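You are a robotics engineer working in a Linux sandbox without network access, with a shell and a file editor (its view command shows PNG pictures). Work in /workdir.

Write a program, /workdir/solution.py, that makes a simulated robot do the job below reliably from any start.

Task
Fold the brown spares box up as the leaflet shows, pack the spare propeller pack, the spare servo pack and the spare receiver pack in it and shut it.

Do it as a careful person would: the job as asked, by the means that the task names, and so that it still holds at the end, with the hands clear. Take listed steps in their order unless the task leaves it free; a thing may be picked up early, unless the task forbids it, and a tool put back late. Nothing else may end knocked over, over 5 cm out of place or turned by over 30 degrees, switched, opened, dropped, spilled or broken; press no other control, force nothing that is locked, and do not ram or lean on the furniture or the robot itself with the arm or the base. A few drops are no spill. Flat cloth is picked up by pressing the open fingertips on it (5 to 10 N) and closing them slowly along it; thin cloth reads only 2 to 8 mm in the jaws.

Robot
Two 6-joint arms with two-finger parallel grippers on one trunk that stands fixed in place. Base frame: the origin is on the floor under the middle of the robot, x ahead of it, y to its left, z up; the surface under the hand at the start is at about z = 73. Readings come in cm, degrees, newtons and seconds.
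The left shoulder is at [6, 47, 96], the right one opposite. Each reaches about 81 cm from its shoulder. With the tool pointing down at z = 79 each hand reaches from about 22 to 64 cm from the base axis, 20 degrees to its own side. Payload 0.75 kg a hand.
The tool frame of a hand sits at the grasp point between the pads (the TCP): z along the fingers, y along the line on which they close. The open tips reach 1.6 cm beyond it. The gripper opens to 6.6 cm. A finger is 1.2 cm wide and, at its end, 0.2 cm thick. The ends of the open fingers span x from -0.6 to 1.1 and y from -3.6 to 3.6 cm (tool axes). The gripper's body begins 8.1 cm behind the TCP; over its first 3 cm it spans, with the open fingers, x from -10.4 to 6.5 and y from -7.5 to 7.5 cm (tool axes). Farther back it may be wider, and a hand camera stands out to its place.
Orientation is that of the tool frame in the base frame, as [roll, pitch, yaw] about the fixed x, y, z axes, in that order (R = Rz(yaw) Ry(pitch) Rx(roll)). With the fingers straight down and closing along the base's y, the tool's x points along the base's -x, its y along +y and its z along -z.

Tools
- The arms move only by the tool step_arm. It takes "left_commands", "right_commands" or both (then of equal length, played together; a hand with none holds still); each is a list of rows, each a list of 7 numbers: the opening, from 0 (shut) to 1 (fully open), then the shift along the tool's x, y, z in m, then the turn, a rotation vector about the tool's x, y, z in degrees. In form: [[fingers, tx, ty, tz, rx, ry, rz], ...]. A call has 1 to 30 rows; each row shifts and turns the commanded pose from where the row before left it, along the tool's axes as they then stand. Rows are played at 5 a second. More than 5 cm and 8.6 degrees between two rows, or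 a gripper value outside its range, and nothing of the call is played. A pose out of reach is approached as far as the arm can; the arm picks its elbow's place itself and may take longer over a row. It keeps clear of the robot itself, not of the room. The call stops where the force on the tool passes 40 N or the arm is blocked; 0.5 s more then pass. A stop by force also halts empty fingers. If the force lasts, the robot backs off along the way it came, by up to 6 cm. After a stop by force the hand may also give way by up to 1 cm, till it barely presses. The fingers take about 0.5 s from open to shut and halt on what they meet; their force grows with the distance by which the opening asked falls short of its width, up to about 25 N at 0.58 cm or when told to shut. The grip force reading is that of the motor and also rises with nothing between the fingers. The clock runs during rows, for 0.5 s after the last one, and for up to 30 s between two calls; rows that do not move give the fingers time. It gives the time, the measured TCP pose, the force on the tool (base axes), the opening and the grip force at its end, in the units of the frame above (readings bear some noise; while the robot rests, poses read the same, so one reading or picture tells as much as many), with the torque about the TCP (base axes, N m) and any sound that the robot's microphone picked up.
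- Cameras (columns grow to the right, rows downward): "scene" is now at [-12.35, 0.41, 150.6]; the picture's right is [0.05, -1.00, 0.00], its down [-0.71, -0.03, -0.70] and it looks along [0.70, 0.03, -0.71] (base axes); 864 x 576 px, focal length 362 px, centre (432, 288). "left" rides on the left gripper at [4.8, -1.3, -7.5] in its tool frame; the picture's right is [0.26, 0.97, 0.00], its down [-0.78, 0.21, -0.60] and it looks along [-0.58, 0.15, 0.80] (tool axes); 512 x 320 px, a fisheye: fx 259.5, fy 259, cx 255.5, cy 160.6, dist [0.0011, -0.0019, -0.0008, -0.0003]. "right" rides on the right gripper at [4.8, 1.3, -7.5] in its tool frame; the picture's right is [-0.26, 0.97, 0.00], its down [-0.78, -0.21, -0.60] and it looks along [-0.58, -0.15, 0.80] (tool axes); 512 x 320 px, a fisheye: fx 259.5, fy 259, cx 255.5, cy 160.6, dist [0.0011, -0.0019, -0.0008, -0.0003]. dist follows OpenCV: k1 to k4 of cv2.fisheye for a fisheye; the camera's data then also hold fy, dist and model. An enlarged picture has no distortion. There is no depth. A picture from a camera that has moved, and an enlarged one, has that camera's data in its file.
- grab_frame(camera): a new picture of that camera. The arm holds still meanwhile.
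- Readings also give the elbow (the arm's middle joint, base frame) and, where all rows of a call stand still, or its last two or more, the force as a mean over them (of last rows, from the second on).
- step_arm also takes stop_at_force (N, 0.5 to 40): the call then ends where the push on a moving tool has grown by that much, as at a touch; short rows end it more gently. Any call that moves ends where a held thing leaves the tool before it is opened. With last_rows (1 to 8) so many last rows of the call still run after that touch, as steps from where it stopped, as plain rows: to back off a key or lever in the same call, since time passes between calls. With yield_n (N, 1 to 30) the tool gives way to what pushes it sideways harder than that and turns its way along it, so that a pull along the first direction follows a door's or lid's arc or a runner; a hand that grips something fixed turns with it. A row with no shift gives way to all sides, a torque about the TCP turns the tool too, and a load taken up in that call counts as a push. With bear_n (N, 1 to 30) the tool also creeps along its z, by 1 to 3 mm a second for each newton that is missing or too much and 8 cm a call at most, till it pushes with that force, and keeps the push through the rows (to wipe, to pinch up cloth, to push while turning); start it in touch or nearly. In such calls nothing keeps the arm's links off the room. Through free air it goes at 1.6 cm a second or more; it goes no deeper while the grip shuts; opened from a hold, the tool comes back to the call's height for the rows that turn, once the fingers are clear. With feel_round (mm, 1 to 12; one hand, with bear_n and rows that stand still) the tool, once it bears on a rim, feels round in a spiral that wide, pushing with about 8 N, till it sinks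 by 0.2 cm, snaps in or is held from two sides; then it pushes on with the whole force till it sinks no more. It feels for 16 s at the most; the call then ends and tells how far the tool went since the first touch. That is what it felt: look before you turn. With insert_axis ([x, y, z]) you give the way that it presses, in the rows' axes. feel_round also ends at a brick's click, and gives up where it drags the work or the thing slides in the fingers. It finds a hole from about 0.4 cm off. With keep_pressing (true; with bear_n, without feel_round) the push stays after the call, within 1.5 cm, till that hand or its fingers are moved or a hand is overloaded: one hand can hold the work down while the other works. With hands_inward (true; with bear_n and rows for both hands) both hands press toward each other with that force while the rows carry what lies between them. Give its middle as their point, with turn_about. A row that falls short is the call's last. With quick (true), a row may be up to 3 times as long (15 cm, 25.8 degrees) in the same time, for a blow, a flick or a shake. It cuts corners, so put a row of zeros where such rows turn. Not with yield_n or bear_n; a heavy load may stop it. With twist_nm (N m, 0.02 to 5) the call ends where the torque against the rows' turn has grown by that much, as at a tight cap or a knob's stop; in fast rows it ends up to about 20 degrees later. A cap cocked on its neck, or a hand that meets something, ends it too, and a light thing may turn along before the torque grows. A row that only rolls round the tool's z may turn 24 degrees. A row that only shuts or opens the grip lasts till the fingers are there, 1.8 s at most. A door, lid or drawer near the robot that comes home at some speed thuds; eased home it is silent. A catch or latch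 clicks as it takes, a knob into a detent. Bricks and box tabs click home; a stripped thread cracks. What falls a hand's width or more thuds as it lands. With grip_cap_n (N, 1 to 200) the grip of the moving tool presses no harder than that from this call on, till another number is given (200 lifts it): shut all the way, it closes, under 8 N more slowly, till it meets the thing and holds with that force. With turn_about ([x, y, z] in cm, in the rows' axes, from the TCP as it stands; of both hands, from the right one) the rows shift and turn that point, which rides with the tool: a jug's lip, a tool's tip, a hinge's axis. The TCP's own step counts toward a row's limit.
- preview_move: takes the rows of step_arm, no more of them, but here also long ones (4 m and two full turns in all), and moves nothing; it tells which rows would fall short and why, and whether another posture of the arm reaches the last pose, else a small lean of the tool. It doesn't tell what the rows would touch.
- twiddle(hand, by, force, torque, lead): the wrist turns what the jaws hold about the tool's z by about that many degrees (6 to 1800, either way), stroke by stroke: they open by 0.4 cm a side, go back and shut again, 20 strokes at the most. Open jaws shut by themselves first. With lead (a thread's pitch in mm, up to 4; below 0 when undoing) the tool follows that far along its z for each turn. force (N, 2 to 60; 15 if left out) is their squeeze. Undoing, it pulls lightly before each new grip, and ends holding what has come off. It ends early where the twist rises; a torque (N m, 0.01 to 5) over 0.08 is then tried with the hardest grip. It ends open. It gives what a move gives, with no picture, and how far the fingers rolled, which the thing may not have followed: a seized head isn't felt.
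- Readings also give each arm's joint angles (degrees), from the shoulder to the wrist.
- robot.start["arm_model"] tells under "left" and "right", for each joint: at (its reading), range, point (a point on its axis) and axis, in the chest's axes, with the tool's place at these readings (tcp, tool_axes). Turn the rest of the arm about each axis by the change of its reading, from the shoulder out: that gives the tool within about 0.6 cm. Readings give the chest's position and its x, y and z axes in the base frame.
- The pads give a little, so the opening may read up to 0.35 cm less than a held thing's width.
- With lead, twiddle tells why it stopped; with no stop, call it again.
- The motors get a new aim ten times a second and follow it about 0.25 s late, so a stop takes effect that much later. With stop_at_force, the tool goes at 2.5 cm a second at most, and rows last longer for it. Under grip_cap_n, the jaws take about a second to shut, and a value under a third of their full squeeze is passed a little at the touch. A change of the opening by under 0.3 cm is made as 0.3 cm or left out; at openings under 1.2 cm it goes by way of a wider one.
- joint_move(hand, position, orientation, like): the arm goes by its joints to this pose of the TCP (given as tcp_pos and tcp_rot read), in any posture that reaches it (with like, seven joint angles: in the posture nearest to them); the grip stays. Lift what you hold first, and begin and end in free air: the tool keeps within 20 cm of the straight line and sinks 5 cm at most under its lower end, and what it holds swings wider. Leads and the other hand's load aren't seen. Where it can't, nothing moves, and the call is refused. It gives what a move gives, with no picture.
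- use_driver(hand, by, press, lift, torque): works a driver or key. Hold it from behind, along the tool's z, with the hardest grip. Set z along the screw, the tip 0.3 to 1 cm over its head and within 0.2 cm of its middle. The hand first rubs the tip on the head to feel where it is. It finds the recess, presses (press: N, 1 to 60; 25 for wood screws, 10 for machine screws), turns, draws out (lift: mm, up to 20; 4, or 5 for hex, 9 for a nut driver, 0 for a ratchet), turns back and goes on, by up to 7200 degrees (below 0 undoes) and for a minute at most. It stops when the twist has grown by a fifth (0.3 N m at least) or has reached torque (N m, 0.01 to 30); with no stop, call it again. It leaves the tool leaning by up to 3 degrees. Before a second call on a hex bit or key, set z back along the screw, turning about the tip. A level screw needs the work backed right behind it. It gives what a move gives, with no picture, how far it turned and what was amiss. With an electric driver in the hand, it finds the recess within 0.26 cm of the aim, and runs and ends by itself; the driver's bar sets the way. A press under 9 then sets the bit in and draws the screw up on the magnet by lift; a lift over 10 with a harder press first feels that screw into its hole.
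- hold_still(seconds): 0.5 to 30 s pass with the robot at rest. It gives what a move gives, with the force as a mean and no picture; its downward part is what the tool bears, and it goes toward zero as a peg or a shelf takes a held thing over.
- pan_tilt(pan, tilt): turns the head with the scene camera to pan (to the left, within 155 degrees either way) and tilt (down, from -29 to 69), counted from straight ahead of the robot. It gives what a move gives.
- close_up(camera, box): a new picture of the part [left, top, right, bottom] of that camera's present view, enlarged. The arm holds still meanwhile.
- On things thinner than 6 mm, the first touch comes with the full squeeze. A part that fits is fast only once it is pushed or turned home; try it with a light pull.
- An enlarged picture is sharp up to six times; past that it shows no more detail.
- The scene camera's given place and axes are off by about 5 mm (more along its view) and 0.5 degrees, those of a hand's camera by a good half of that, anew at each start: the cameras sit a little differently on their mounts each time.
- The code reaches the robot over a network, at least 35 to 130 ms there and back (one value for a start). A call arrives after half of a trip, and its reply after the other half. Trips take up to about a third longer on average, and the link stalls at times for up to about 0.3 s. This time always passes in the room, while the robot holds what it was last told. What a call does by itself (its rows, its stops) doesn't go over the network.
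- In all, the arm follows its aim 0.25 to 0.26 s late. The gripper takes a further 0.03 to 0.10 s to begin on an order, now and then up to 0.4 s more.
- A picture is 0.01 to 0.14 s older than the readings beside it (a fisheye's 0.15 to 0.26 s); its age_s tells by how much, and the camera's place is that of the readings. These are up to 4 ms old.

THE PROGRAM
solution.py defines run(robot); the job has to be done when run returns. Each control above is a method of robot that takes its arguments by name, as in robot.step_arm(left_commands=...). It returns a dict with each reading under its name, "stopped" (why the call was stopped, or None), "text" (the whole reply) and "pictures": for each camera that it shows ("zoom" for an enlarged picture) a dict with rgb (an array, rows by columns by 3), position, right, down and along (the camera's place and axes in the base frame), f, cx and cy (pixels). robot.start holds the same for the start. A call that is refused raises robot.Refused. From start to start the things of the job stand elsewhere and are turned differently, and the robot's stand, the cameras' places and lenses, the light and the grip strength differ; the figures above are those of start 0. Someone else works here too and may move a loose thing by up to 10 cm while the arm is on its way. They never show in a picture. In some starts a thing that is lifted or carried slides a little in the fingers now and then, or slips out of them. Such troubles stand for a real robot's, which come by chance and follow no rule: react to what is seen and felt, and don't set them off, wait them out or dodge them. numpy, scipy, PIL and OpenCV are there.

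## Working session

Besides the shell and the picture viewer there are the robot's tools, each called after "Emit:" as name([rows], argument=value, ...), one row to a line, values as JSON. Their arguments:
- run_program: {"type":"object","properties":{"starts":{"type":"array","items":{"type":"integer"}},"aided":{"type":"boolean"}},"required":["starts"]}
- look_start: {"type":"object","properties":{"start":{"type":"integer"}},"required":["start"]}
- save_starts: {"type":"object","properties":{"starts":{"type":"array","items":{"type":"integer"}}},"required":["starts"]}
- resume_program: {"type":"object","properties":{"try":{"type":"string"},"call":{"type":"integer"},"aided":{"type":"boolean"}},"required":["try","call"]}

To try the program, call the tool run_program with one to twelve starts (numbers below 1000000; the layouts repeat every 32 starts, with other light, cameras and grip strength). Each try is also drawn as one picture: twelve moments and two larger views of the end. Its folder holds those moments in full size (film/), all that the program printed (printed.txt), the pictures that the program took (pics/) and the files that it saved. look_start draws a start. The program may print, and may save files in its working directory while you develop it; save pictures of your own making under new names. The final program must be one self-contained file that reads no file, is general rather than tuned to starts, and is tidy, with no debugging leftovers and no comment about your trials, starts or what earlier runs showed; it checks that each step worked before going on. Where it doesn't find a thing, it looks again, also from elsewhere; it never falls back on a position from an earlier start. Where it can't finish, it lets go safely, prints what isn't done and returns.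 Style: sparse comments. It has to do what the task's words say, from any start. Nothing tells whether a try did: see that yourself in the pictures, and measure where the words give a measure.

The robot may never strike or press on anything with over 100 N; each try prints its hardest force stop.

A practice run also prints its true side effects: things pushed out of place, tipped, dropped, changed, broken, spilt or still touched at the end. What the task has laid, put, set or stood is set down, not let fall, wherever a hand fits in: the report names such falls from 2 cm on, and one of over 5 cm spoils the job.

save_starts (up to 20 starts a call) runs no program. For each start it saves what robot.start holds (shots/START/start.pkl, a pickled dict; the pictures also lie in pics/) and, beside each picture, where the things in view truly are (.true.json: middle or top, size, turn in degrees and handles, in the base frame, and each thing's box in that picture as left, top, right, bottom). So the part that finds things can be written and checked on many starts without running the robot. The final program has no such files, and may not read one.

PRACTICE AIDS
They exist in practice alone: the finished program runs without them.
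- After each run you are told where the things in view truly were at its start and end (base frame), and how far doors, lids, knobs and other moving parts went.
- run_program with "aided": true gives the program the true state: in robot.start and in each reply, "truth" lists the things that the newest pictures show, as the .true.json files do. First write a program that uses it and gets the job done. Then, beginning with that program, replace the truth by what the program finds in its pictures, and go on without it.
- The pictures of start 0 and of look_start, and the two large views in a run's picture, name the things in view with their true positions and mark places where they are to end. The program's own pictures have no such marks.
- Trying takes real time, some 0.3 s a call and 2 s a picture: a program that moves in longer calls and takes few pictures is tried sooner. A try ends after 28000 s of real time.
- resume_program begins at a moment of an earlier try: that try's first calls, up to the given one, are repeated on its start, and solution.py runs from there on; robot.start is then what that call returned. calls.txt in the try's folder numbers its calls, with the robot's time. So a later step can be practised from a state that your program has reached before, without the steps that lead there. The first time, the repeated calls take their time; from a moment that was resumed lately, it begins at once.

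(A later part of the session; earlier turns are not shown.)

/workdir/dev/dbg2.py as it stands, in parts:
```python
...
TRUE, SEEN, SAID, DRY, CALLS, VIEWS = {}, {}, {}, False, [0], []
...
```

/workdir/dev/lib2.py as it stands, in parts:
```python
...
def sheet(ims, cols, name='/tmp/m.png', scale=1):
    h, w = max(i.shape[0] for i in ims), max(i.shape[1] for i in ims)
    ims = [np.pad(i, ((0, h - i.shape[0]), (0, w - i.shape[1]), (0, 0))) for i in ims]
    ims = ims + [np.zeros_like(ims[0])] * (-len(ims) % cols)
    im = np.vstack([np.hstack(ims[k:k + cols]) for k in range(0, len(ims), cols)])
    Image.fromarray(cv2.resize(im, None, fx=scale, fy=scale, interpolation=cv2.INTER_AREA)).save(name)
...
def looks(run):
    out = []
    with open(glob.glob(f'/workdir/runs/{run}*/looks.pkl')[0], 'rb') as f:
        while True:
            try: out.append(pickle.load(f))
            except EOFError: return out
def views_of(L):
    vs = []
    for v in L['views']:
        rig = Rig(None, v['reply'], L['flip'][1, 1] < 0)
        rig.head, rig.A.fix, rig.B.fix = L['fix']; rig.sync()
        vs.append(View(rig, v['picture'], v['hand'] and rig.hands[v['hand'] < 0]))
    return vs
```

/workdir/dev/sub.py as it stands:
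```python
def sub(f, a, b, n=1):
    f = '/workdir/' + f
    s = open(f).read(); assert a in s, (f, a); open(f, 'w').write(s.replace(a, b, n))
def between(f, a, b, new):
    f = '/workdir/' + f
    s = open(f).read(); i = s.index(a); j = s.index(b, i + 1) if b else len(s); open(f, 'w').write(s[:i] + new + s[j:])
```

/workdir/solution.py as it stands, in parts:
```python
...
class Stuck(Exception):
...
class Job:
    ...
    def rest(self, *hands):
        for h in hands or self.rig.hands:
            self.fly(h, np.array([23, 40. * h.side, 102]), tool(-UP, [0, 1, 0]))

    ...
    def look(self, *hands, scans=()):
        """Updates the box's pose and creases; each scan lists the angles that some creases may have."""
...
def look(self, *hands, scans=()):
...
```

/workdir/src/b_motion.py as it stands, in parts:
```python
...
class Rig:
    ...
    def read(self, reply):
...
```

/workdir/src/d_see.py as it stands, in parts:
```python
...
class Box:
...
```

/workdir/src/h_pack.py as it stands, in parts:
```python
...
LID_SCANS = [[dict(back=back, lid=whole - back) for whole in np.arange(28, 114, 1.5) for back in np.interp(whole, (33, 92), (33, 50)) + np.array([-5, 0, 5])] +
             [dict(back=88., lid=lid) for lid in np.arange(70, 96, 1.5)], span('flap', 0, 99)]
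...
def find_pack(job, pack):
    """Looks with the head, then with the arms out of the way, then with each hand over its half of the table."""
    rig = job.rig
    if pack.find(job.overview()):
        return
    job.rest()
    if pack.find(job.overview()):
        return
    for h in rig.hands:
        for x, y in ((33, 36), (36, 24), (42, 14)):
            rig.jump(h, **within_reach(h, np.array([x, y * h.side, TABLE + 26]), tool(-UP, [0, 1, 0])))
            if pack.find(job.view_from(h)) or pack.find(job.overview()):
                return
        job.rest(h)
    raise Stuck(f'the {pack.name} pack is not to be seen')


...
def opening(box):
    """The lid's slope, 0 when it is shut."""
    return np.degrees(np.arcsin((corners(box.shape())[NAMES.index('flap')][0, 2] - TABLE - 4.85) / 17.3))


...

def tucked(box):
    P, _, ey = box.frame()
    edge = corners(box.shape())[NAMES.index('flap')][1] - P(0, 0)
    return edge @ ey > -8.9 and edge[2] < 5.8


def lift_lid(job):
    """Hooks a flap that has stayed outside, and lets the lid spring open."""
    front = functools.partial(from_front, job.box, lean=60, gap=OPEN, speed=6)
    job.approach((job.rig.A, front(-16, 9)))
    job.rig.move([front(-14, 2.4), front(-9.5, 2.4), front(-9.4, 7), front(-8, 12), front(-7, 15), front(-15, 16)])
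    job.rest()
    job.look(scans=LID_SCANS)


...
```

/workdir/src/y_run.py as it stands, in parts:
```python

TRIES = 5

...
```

```bash
cd /workdir && cat dev/go.sh dev/dbg2.py dev/sub.py dev/dry2.py dev/lib2.py dev/mont.py; ls runs | tail -20
```

```text
#!/bin/bash
# go.sh 'python statement using robot' [state.pkl]
cd /workdir; (cat dev/r2.py; echo; echo "def run(robot):"; echo "    $1") > /tmp/rr.py; dev/mk2.sh /tmp/rr.py $2


import pickle
SHORT = {'right side': ('side', 1), 'left side': ('side', -1), 'right front ear': ('front ear', 1), 'left front ear': ('front ear', -1), 'front wall': 'front', 'wall top': 'top',
         'inner wall': 'inner', 'right back ear': ('back ear', 1), 'left back ear': ('back ear', -1), 'back wall': 'back', 'lid': 'lid', 'right lid wing': ('wing', 1),
         'left lid wing': ('wing', -1), 'lid flap': 'flap'}
ABBR = dict(zip(SHORT.values(), 'rs ls rfe lfe fw top iw rbe lbe bw lid rw lw flap'.split()))
TRUE, SEEN, SAID, DRY, CALLS, VIEWS = {}, {}, {}, False, [0], []
np.set_printoptions(suppress=True, precision=1, linewidth=200)
_call, _look, _view = Rig.call, Job.look, View.__init__


def fmt(v):
    if isinstance(v, (tuple, list, np.ndarray)):
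        return '[' + ' '.join(f'{x:.1f}'.replace('.0', '').replace('-0 ', '0 ') if abs(x) < 5 or not isinstance(v, np.ndarray) else f'{x:.0f}' for x in v) + ']'
    return f'{v:.2f}' if isinstance(v, float) else str(v)


def call(self, control, **k):
    CALLS[0] += 1
    reply = _call(self, control, **k)
    TRUE.update({x['name']: x for x in reply.get('truth', [])})
    odd = [l for l in reply['text'].splitlines() if l.startswith(('heard', 'stopped')) or 'out of reach' in l]
    if odd or reply['stopped']:
        print(f'  >>{CALLS[0]}', (reply['stopped'] or '')[:110], *[l[:110] for l in odd if not l.startswith('stopped')])
    return reply


def true_angles(job):
    m = int(job.rig.flip[1, 1])
    return {(v if isinstance(v, str) else (v[0], v[1] * m)): TRUE['brown spares box ' + k]['now'] for k, v in SHORT.items() if 'brown spares box ' + k in TRUE}


def true_pose(job):
    b = TRUE['brown spares box']
    p = np.array([*b['centre'][:2], b['yaw']])
    return p if job.rig.flip[1, 1] > 0 else p * [1, -1, -1] + [0, 0, 180]


def note(job, label, *values, peek=None):
    s = ''
    if peek and TRUE and PEEK:
        job.rig.call('grab_frame', camera=peek.name) if peek is not True else job.zoom(np.vstack(corners(job.box.shape())))
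        now = true_angles(job)
        s = ' '.join(f'{ABBR[k]}={a:.0f}' for k, a in now.items() if abs(a - SEEN.get(k, 0)) > 2.5)
        SEEN.update(now)
    print(f' {CALLS[0]} {label}', *map(fmt, values), s)


def view(self, rig, picture, hand=None):
    _view(self, rig, picture, hand)
    self.saved = dict(picture=picture, hand=hand and hand.side, reply={k: v for k, v in rig.last.items() if k not in ('pictures', 'truth')}, call=CALLS[0])


def look(self, *hands, scans=()):
    box = self.box
    before = dict(pose=box.pose.copy(), angles=dict(box.angles))
    try:
        _look(self, *hands, scans=scans)
    finally:
        if not DRY:
            q = sum((np.abs(e.errors(box.shape())) < .17).sum() for e in box.found) / max(40, sum(len(e.seen) for e in box.found))
            true = true_angles(self) if TRUE else box.angles
            d = (box.pose - true_pose(self) + 180) % 360 - 180 if TRUE else NONE
            s = ' '.join(f'{ABBR[k]}={a:.0f}' + (f'({box.angles[k] - a:+.0f})' if abs(box.angles[k] - a) > 1.5 else '') for k, a in true.items()
                         if abs(a - SAID.get(k, (0, 0))[0]) > 2.5 or abs(box.angles[k] - a - SAID.get(k, (0, 0))[1]) > 3 or any(k in x[0] for x in scans))
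            SAID.update({k: (a, box.angles[k] - a) for k, a in true.items() if ' ' + ABBR[k] + '=' in ' ' + s})
            SEEN.update(true)
            if s or np.abs(d - SAID.get('d', 9)).max() > .45 or apart(box.pose, SAID.get('pose', NONE)) > 1 or q < .7:
                print(f' {CALLS[0]} look {box.pose[0]:.1f},{box.pose[1]:.1f},{box.pose[2]:.0f} e{fmt(d)} q{q:.2f}', s)
                SAID.update(d=d, pose=box.pose)
            with open('looks.pkl', 'ab') as f:
                pickle.dump(dict(call=CALLS[0], before=before, scans=scans, views=[e.view.saved for e in box.found], true=true, pose=box.pose, angles=dict(box.angles),
                                 true_pose=box.pose - d, fix=(self.rig.head, self.rig.A.fix, self.rig.B.fix), flip=self.rig.flip), f)


def keep(job, name):
    """State for a resumed run."""
    state = dict(fix=(job.rig.head, job.rig.A.fix, job.rig.B.fix), flip=job.rig.flip, pose=job.box.pose, angles=job.box.angles, table=job.table and vars(job.table),
                 packs=[p.pose for p in job.packs], scene={k: v for k, v in job.scene.items() if k != 'rgb'}, hands=[{k: getattr(h, k) for k in ('q', 'cmd', 'tip', 'R', 'lead', 'force', 'grip')} for h in job.rig.hands],
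                 calls=CALLS[0], locked=job.box.locked, clicks=job.rig.clicks, extra={k: v for k, v in vars(job).items() if k not in ('rig', 'box', 'table', 'packs', 'scene')})
    pickle.dump(state, open(f'state_{CALLS[0]}.pkl', 'wb'))
    print(f'== {name} @{CALLS[0]}')


def resume(robot, blob):
    import base64, zlib
    state = pickle.loads(zlib.decompress(base64.b85decode(blob)))
    job = Job(robot)
    job.rig = rig = Rig(robot, robot.start, state['flip'][1, 1] < 0)
    rig.head, rig.A.fix, rig.B.fix = state['fix']
    rig.sync()
    for h, saved in zip(rig.hands, state['hands']):
        vars(h).update(saved)
    job.box.pose, job.box.angles, job.scene, CALLS[0] = state['pose'], state['angles'], state['scene'], state['calls']
    job.scene['rgb'] = np.zeros((576, 864, 3), np.uint8)
    job.table = Table.__new__(Table)
    vars(job.table).update(state['table'])
    vars(job).update(state['extra'], laden=None)
    job.box.locked, rig.clicks = state.get('locked', set()), state.get('clicks', 0)
    for p, pose in zip(job.packs, state['packs']):
        p.pose = pose
    return job


PEEK = True
Rig.call, Job.look, View.__init__ = call, look, view
def sub(f, a, b, n=1):
    f = '/workdir/' + f
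    s = open(f).read(); assert a in s, (f, a); open(f, 'w').write(s.replace(a, b, n))
def between(f, a, b, new):
    f = '/workdir/' + f
    s = open(f).read(); i = s.index(a); j = s.index(b, i + 1) if b else len(s); open(f, 'w').write(s[:i] + new + s[j:])
"""python3 dev/dry2.py 'cx,cy,yaw' 'statement' [-v]: dry run; prints the tightest clearances and joint ranges per step"""
exec(open('/workdir/dev/lib2.py').read().replace('[a-d]', '[a-y]'))
from scipy.spatial import cKDTree
_b = {}; exec(open('/workdir/dev/kin.py').read() + open('/workdir/dev/motion.py').read() + open('/workdir/dev/body.py').read(), _b)
verbose = '-v' in sys.argv
start = pickle.load(open('/workdir/shots/1/start.pkl', 'rb'))
class Fake:
    Refused = ZeroDivisionError
    def __getattr__(self, n):
        return lambda **k: dict(start, stopped=None, text='')
fake = Fake(); fake.start = start
job = Job(fake); rig, box = job.rig, job.box; A, B = rig.hands
box.pose = np.array(list(map(float, sys.argv[1].split(','))))
job.table = Table.__new__(Table); job.table.near, job.table.left, job.table.right = 22.5, 52, -36.5; job.table.leaflet = (GRID[..., 0] > 61) & (abs(GRID[..., 1] - 5) < 20)
def echo(self, reply):
    for h in self.hands:
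        h.at, h.gap, h.facing, h.now, h.felt = h.tip, max(.9, h.grip * 6.6), h.R, h.q, NONE
Rig.read = echo; Job.look = lambda *a, **k: None; Job.view_from = lambda *a: None
register = lambda *a: None; adjust = lambda *a: 0; box.found = []
note = lambda *a, **k: None
trace, worst = {}, {}
_cmd = Hand.command
def cmd(self, q, force):
    trace.setdefault(self, []).append(q)
    return _cmd(self, q, force)
Hand.command = cmd
def cloud(h, q):
    p, R = h.chain.fk(q); body, fingers = _b['hand_points'](h.grip * 6.6, h.side)
    Bm = rz(q[0]) @ ry(q[1] + q[2] - np.pi / 2)
    return np.vstack([p + body @ R.T, p - R[:, 2] * HAND + _b['_block'](-30, 0, -2.8, 2.8, -2.8, 2.8, 1.5) @ Bm.T]), p + fingers @ R.T
def report(kind):
    T = {h: trace.get(h, [h.q]) for h in rig.hands}; n = max(map(len, T.values()))
    card = cKDTree(points(box.shape(), RIM_PANEL, RIM[:, 0])); m = dict(hands=99, plat=99, low=99, card=99, leaf=99, part=99, q4=99, lim=99)
    for k in sorted(set(list(range(0, n, 3)) + [n - 1])):
        S = [cloud(h, T[h][min(k, len(T[h]) - 1)]) for h in T]
        m['hands'] = min(m['hands'], cKDTree(np.vstack(S[0])).query(np.vstack(S[1])[::3], distance_upper_bound=12)[0].min())
        for (P, F), h in zip(S, T):
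            if h in trace:
                m['plat'] = min(m['plat'], np.hypot(np.maximum(P[:, 0] - 14.3, 0), np.maximum(P[:, 2] - 91.2, 0)).min()); m['low'] = min(m['low'], P[:, 2].min() - 73)
                m['card'] = min(m['card'], card.query((np.vstack([P, F]) if kind == 'j' else P)[::2], distance_upper_bound=12)[0].min())
                D = np.c_[job.table.near + 24.5 - P[:, 0], P[:, 1] - job.table.right + 1, 89.5 - P[:, 2], P[:, 2] - 115]; d = np.linalg.norm(np.maximum(D, 0), axis=1) + np.minimum(D.max(1), 0)
                if d.min() < m['part']: m['part'] = d.min(); where = (k, n, P[d.argmin()].round(), h.tip.round())
                X = np.vstack([P, F]); m['leaf'] = min(m['leaf'], 61 - (X[:, 0] - (X[:, 2] - 73) * .2)[(X[:, 2] < 105) & (abs(X[:, 1]) < 35)].max(initial=0))
    for h in trace:
        Q = np.array(trace[h]); m['lim'] = min(m['lim'], np.degrees(min((Q - LIMITS[:, 0]).min(), (LIMITS[:, 1] - Q).min())))
        if kind == 'm': m['q4'] = min(m['q4'], np.degrees(abs(Q[:, 4]).min()))
    if verbose: print(' ', kind, ''.join('AB'[h is B] for h in trace), ' '.join(f'{k} {v:.1f}' for k, v in m.items() if v < (15 if k in ('q4', 'lim') else 5)))
    if verbose and m['part'] < 4: print('      ', where)
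    for k, v in m.items(): worst[kind + ':' + k] = min(worst.get(kind + ':' + k, 99), v)
    trace.clear()
_move, _jump = Rig.move, Rig.jump
def move(self, *a, **k):
    trace.clear(); _move(self, *a, **k); report('m')
def jump(self, h, *a, **k):
    q = h.q; _jump(self, h, *a, **k); trace.clear(); trace[h] = list(np.linspace(q, h.q, 31)); report('j')
Rig.move, Rig.jump = move, jump
for st in sys.argv[2].split(';'):
    try:
        exec(st.strip())
    except Stuck as e:
        print('STUCK', e)
    if worst: print(st.strip(), '|', ' '.join(f'{k} {v:.1f}' for k, v in worst.items() if v < (15 if k[2:] in ('q4', 'lim') else 4)))
    worst.clear()
import pickle, json, glob, sys, time
for f in sorted(glob.glob('/workdir/src/[a-d]_*.py')):
    exec(compile(open(f).read(), f, 'exec'))
from PIL import Image
np.set_printoptions(suppress=True, linewidth=170, precision=2)
def sheet(ims, cols, name='/tmp/m.png', scale=1):
    h, w = max(i.shape[0] for i in ims), max(i.shape[1] for i in ims)
    ims = [np.pad(i, ((0, h - i.shape[0]), (0, w - i.shape[1]), (0, 0))) for i in ims]
    ims = ims + [np.zeros_like(ims[0])] * (-len(ims) % cols)
    im = np.vstack([np.hstack(ims[k:k + cols]) for k in range(0, len(ims), cols)])
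    Image.fromarray(cv2.resize(im, None, fx=scale, fy=scale, interpolation=cv2.INTER_AREA)).save(name)
def draw(e):
    im = e.view.rgb.astype(np.uint8).copy()
    im[e.view.hidden > 0, 2] = 110
    for p, ok, d in zip(e.uv, e.seen, e.dashed):
        cv2.circle(im, tuple(np.round(p).astype(int).tolist()), 1, ((0, 255, 255) if d else (0, 255, 0)) if ok else (255, 0, 0), -1)
    return im
def truth_of(k):
    T = {}
    for c in ('left', 'right', 'scene'):
        T.update({x['name']: x for x in list(json.load(open(f'/workdir/shots/{k}/pics/000_{c}.true.json')).values())[1]})
    return T
def true_pose(T):
    b = T['brown spares box']
    return np.array([*b['centre'][:2], b['yaw'] % 360])
def looks(run):
    out = []
    with open(glob.glob(f'/workdir/runs/{run}*/looks.pkl')[0], 'rb') as f:
        while True:
            try: out.append(pickle.load(f))
            except EOFError: return out
def views_of(L):
    vs = []
    for v in L['views']:
        rig = Rig(None, v['reply'], L['flip'][1, 1] < 0)
        rig.head, rig.A.fix, rig.B.fix = L['fix']; rig.sync()
        vs.append(View(rig, v['picture'], v['hand'] and rig.hands[v['hand'] < 0]))
    return vs
import sys
from PIL import Image
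# usage: mont.py cols width files...
cols=int(sys.argv[1]); w=int(sys.argv[2]); fs=sys.argv[3:]
ims=[Image.open(f).convert('RGB') for f in fs]
ims=[i.resize((w,int(i.height*w/i.width)),Image.LANCZOS) for i in ims]
h=max(i.height for i in ims); rows=(len(ims)+cols-1)//cols
W=Image.new('RGB',(cols*w,rows*h))
from PIL import ImageDraw
d=ImageDraw.Draw(W)
for k,i in enumerate(ims):
    W.paste(i,((k%cols)*w,(k//cols)*h)); d.text(((k%cols)*w+3,(k//cols)*h+3),fs[k].split('/')[-1][:-4],fill=(255,255,0))
W.save('/tmp/m.png')
067_start28
067_start6
068_start6
069_start1
069_start17
069_start28
069_start6
070_start6
071_start1
071_start17
071_start28
071_start6
072_start1
073_start1
074_start1
075_start1
076_start1
077_start1
078_start1
079_start1
```

```bash
cd /workdir && cat dev/r2.py dev/mk2.sh; cat runs/079_start1/printed.txt | tail -40; python3 - <<'E'
exec(open('/workdir/dev/lib2.py').read())
L = looks('079')
for i,l in enumerate(L): print(i, l['call'], {k:round(l['true'].get(k,0)) for k in ('back','lid','flap')}, {k:round(l['angles'][k]) for k in ('back','lid','flap')}, len(l['views']))
E
```

```text
def steps_from(job, first, last=99):
    for k, (what, step, creases) in list(enumerate(steps(job)))[first:last + 1]:
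        if not achieve(job, what, step, creases):
            print('GAVE UP', what)
            job.withdraw()
            job.zoom(np.vstack(corners(job.box.shape())))
            return
        keep(job, f'{k} {what}')

#!/bin/bash
# mk2.sh RUNFILE [state.pkl]: dev build with debugging hooks
cd /workdir; cat src/[a-y]_*.py dev/dbg2.py > solution.py
if [ -n "$2" ]; then python3 - "$2" >> solution.py <<'P'
import sys, pickle, zlib, base64
s = pickle.load(open(sys.argv[1], 'rb')); s['scene'] = {k: v for k, v in s['scene'].items() if k != 'rgb'}
print('\nBLOB =', repr(base64.b85encode(zlib.compress(pickle.dumps(s))).decode()))
P
fi
cat $1 >> solution.py; python3 -m py_compile solution.py
 483 look 36.7,3.8,172 e[0 0.2 0.3] q0.77 rs=90 ls=90 fw=90 top=80 iw=100 rbe=91 lbe=91 bw=31 rw=88(-31) lw=88(-2) flap=53
 489 look 36.8,3.8,173 e[0 0.1 0.6] q0.73 bw=91 lid=66(+2)
 489 opening 22.11 [-3 -6 1.7] 
 491 A on [-9.3 10.2] [-1.2 -1.3 -0.1] [-2.3 3.3 2.6] lid=67 flap=59
 494 tuck [-8.5 10.1 1.2 5.1 9.2 -2.7] rfe=90 lid=66 flap=72
 496 tuck [-8.1 9.9 1.6 4.7 9.2 -2.4] flap=83
 498 tuck [-7.6 9 2.8 4.9 9.2 -2] flap=101
 500 tuck [-7.6 8.3 3 1.9 9.1 -1.7] lid=67 flap=104
 502 tuck [-7.6 7.6 2.9 2 9.2 -1.2] lid=71 flap=107
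 504 tuck [-7.7 6.5 2.8 2.1 9.2 -0.8] bw=89 lid=77 flap=109
  >>505 stopped in row 3 (left hand): the held thing left the tool; the commanded pose is now the measured one
 507 tuck [-7.9 5.3 2.6 1.7 9.3 -0.5] bw=90 lid=82 flap=110
 510 look 36.8,4.2,173 e[-0 0.2 0.2] q0.74 rfe=90 bw=88 lid=85 flap=92(-18)
shut the lid: the flap is not inside
 518 look 36.9,5.1,173 e[-0.1 0.1 -0.2] q0.78 bw=87 lid=86 flap=90(-18)
 525 look 36.9,5.1,173 e[-0.1 0.1 -0.2] q0.77 bw=87 lid=86 lw=88(+2) flap=90(-21)
 536 look 37.0,5.0,173 e[0 0.1 -0] q0.75 lid=86
 536 opening 7.22 [-3.4 -5 1.1] 
 539 look 37.1,5.0,173 e[0.1 0.1 -0] q0.78 lid=86
 539 opening 7.09 [4.7 6 -2.2] 
 542 look 37.0,5.0,173 e[0 0.1 -0] q0.77 lid=86
 542 opening 7.24 [3.4 7 -2.8] 
 545 look 37.0,5.0,173 e[0 0.1 -0] q0.81 lid=86
 545 opening 7.18 [4.9 6 -2.2] 
shut the lid: the lid does not come down
GAVE UP shut the lid
0 483 {'back': 31, 'lid': 1, 'flap': 53} {'back': 31, 'lid': 1, 'flap': 54} 3
1 489 {'back': 91, 'lid': 66, 'flap': 53} {'back': 90, 'lid': 68, 'flap': 51} 2
2 510 {'back': 88, 'lid': 85, 'flap': 92} {'back': 87, 'lid': 85, 'flap': 74} 2
3 518 {'back': 87, 'lid': 86, 'flap': 90} {'back': 86, 'lid': 87, 'flap': 72} 1
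4 521 {'back': 87, 'lid': 86, 'flap': 90} {'back': 86, 'lid': 86, 'flap': 72} 2
5 525 {'back': 87, 'lid': 86, 'flap': 90} {'back': 86, 'lid': 87, 'flap': 69} 1
6 530 {'back': 87, 'lid': 86, 'flap': 90} {'back': 86, 'lid': 87, 'flap': 69} 3
7 536 {'back': 87, 'lid': 86, 'flap': 90} {'back': 86, 'lid': 86, 'flap': 69} 2
8 539 {'back': 87, 'lid': 86, 'flap': 90} {'back': 87, 'lid': 86, 'flap': 70} 2
9 542 {'back': 87, 'lid': 86, 'flap': 90} {'back': 87, 'lid': 86, 'flap': 70} 2
10 545 {'back': 87, 'lid': 86, 'flap': 90} {'back': 87, 'lid': 86, 'flap': 70} 2
```

```bash
cd /workdir && python3 - <<'E'
exec(open('/workdir/dev/lib2.py').read())
L = looks('079')
ims=[]
for i in (2,3,4):
    l=L[i]; vs=views_of(l); box=Box(); box.pose=l['pose']; box.angles=dict(l['angles'])
    for v in vs:
        ims.append(cv2.resize(v.rgb.astype(np.uint8),(640,int(640*v.size[1]/v.size[0]))))
sheet(ims,3)
E
```

```text
(no output)
```

View /tmp/m.png

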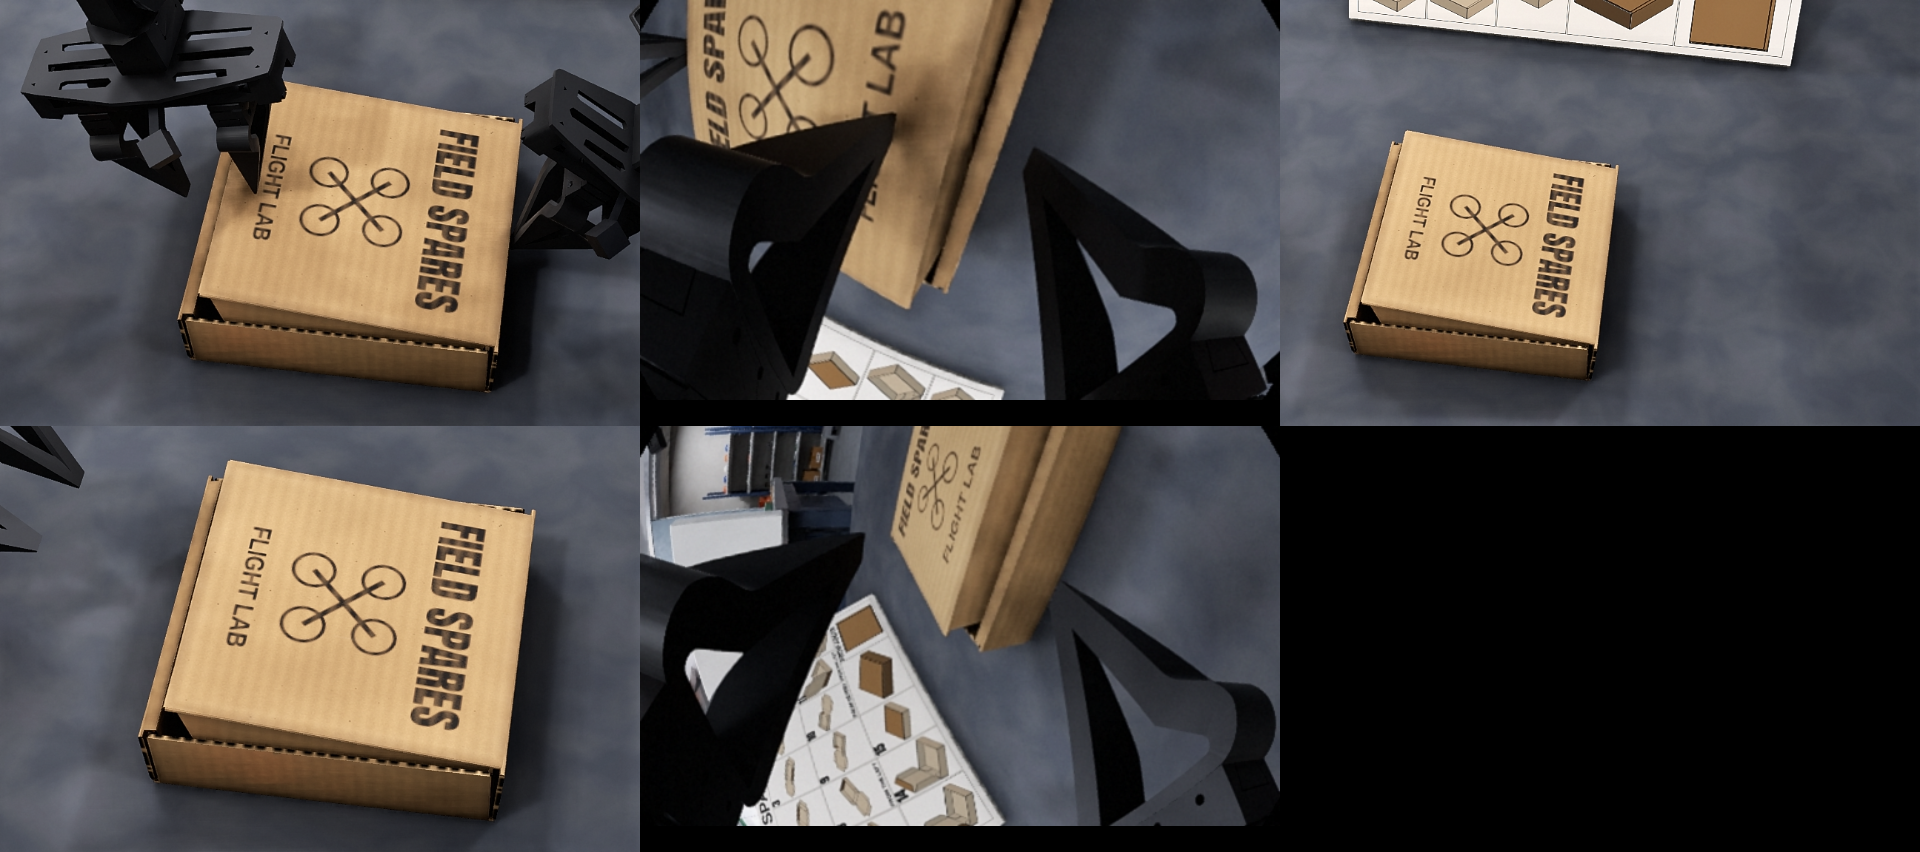

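```bash
cd /workdir && python3 - <<'E'
exec(open('/workdir/dev/sub.py').read())
between('src/h_pack.py', 'def tucked(box):', 'def lift_lid', '''def tucked(box):
    return opening(box) < 12 and box.angles['flap'] > 62


''')
sub('src/h_pack.py', '''    job.rest()
    job.look(scans=LID_SCANS)


def shut_lid''', '''    job.rest()
    job.look(scans=LID_SCANS)
    if opening(job.box) < 30:
        raise Stuck('the lid does not open again')


def shut_lid''')
E
dev/go.sh 'steps_from(resume(robot, BLOB), 17)' runs/075_start1/state_478.pkl; sed -i 's/^TRIES = 5/TRIES = 2/' solution.py
```

```text
(no output)
```

Emit:
resume_program(try="075_start1", call=478, aided=true)

```text
start 1: the program ran to its end; ended at 848 s after 37 calls; force stops 0; side effects: none; picture: runs/080_start1/film.png
truly, at the start (base frame, cm): brown spares box middle [43.8, 7.8, 73.1], turned -174.0 degrees; spare propeller pack middle [42.7, -34.8, 73.9], turned -165.0 degrees; brown spares box inside top [43.8, 7.6, 73.3], turned -174.0 degrees; spare servo pack middle [37.0, 32.9, 74.0], turned 39.0 degrees; spare receiver pack middle [47.3, 41.4, 74.0], turned 45.0 degrees; brown spares box inner wall middle [42.1, 24.6, 73.1], turned to 0.0 degrees (shut 90.0, open 0.0); brown spares box wall top middle [42.4, 22.0, 73.1], turned to -0.0 degrees (shut 90.0, open 0.0); brown spares box front wall middle [42.6, 19.3, 73.1], turned to -0.0 degrees (shut 90.0, open 0.0); brown spares box left front ear middle [53.6, 20.6, 73.1], turned to -0.0 degrees (shut 90.0, open 0.0); brown spares box right front ear middle [31.7, 18.4, 73.1], turned to -0.0 degrees (shut 90.0, open 0.0); brown spares box right back ear middle [34.0, -4.7, 73.1], turned to 0.0 degrees (shut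 90.0, open 0.0); brown spares box left side middle [54.8, 8.9, 73.1], turned to 0.0 degrees (shut 90.0, open 0.0); brown spares box right side middle [32.8, 6.7, 73.1], turned to 0.0 degrees (shut 90.0, open 0.0); brown spares box right lid wing middle [36.1, -15.9, 73.1], turned to 0.0 degrees (shut 90.0, open 0.0); brown spares box back wall middle [44.9, -3.7, 73.1], turned to -0.0 degrees (shut 90.0, open 0.0); brown spares box lid middle [46.0, -14.6, 73.1], turned to 0.0 degrees (shut 90.0, open 0.0)
truly, at the end (base frame, cm): brown spares box middle [36.8, 4.0, 73.1], turned 173.0 degrees; brown spares box inside top [36.8, 3.8, 73.3], turned 173.0 degrees; brown spares box wall top middle [37.8, 12.7, 77.9], turned to 79.5 degrees (shut 90.0, open 0.0); brown spares box front wall middle [37.9, 13.1, 75.5], turned to 89.5 degrees (shut 90.0, open 0.0); brown spares box inner wall middle [37.8, 12.4, 75.7], turned to 99.5 degrees (shut 90.0, open 0.0); brown spares box lid flap middle [37.7, 11.9, 75.6], turned to 85.9 degrees (shut 90.0, open 0.0)
truly, parts that move: brown spares box inner wall turns from 90 (shut) to 0 (open) degrees: 0 at the start, 0 to 99.5 on the way, 99.5 at the end; brown spares box wall top turns from 90 (shut) to 0 (open) degrees: -0 at the start, -0 to 79.5 on the way, 79.5 at the end; brown spares box front wall turns from 90 (shut) to 0 (open) degrees: -0 at the start, -0 to 89.5 on the way, 89.5 at the end; brown spares box left front ear turns from 90 (shut) to 0 (open) degrees: -0 at the start, -0 to -0 on the way, -0 at the end; brown spares box right front ear turns from 90 (shut) to 0 (open) degrees: -0 at the start, -0 to 89.6 on the way, 89.6 at the end; brown spares box right back ear turns from 90 (shut) to 0 (open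) degrees: 0 at the start, 0 to 91.3 on the way, 89.5 at the end; brown spares box left side turns from 90 (shut) to 0 (open) degrees: 0 at the start, 0 to 90.2 on the way, 90.2 at the end; brown spares box right side turns from 90 (shut) to 0 (open) degrees: 0 at the start, 0 to 90.1 on the way, 90.1 at the end
 483 look 36.7,3.8,172 e[0 0.2 0.3] q0.77 rs=90 ls=90 fw=90 top=80 iw=100 rbe=91 lbe=91 bw=31 rw=88(-32) lw=88 flap=53
 489 look 36.8,3.8,173 e[0.1 0.1 0.7] q0.72 bw=91 lid=67
 489 opening 21.53 [-2.4 -6 2.9] 
 491 A on [-9.3 10] [-2.1 -1.1 -0.1] [-2.9 4 2.9] flap=59
 494 tuck [-8.5 9.9 1.3 4.5 9.2 -2.5] rfe=90 flap=75
 496 tuck [-8 9.7 1.7 5.7 9.2 -2.1] flap=87
 498 tuck [-7.7 9 2.6 5.7 9.1 -1.7] flap=100
 500 tuck [-7.6 8.3 3 1.6 9.1 -1.2] flap=104
 502 tuck [-7.6 7.5 2.8 1 9.2 -0.7] lid=72 flap=107
 504 tuck [-7.7 6.5 2.7 1.5 9.2 -0.3] lid=78
 506 tuck [-7.7 5.7 2.5 1.4 9.3 0.1] lid=82 flap=112
 509 look 36.7,4.1,173 e[-0.1 0.2 0] q0.73 rfe=90 bw=89 lid=84 flap=93(-19)
 511 down [0.2 -1.2 2.7] 4.55 lid=94 flap=86
 515 look 36.7,4.1,173 e[-0.1 0.1 0.1] q0.80 bw=87 lid=94(-3) flap=86(-23)
== 17 shut the lid @515
```

```bash
cd /workdir && ls runs/080_start1 runs/080_start1/film runs/080_start1/pics | tail -50; python3 dev/mont.py 2 800 $(ls runs/080_start1/pics/*zoom*.png | tail -1) $(ls runs/080_start1/film/* | tail -1)
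```

```text
00_798s.png
01_798s.png
02_798s.png
03_841s.png
04_841s.png
05_841s.png
06_841s.png
07_841s.png
08_841s.png
09_848s.png
10_848s.png
11_848s.png

runs/080_start1/pics:
535_zoom.json
535_zoom.png
538_zoom.json
538_zoom.png
539_left.json
539_left.png
540_right.json
540_right.png
545_zoom.json
545_zoom.png
546_left.json
546_left.png
548_left.json
548_left.png
551_zoom.json
551_zoom.png
553_zoom.json
553_zoom.png
555_zoom.json
555_zoom.png
557_zoom.json
557_zoom.png
559_zoom.json
559_zoom.png
561_zoom.json
561_zoom.png
563_zoom.json
563_zoom.png
565_zoom.json
565_zoom.png
566_left.json
566_left.png
569_zoom.json
569_zoom.png
573_zoom.json
573_zoom.png
```

View /tmp/m.png

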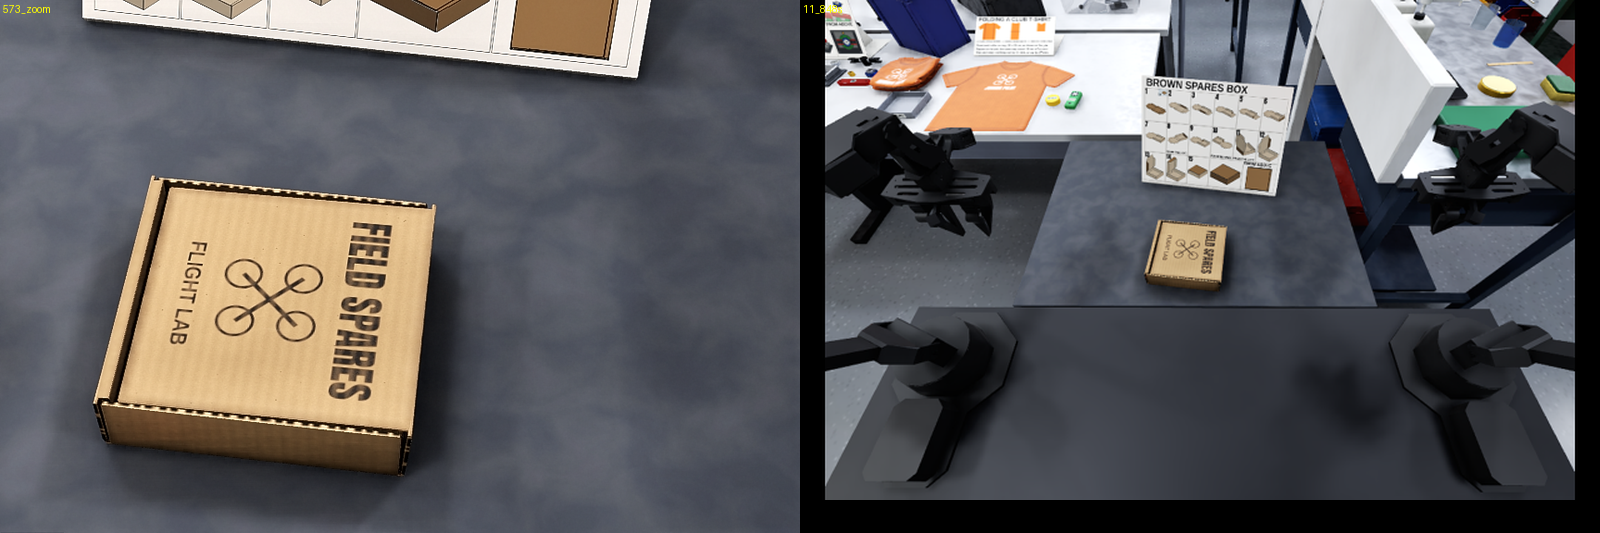

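```bash
cd /workdir && python3 - <<'E'
exec(open('/workdir/dev/sub.py').read())
sub('dev/dbg2.py', "def fmt(v):", '''_print = print


def print(*a):
    with open('log.txt', 'a') as f:
        _print(*a, file=f)
    s = ' '.join(map(str, a))
    if not s.startswith((' ', '==')):
        _print(CALLS[0], s[:170])


def fmt(v):''')
E
dev/go.sh 'steps_from(Job(robot), 0)'; sed -i 's/^TRIES = 5/TRIES = 3/' solution.py
```

```text
(no output)
```

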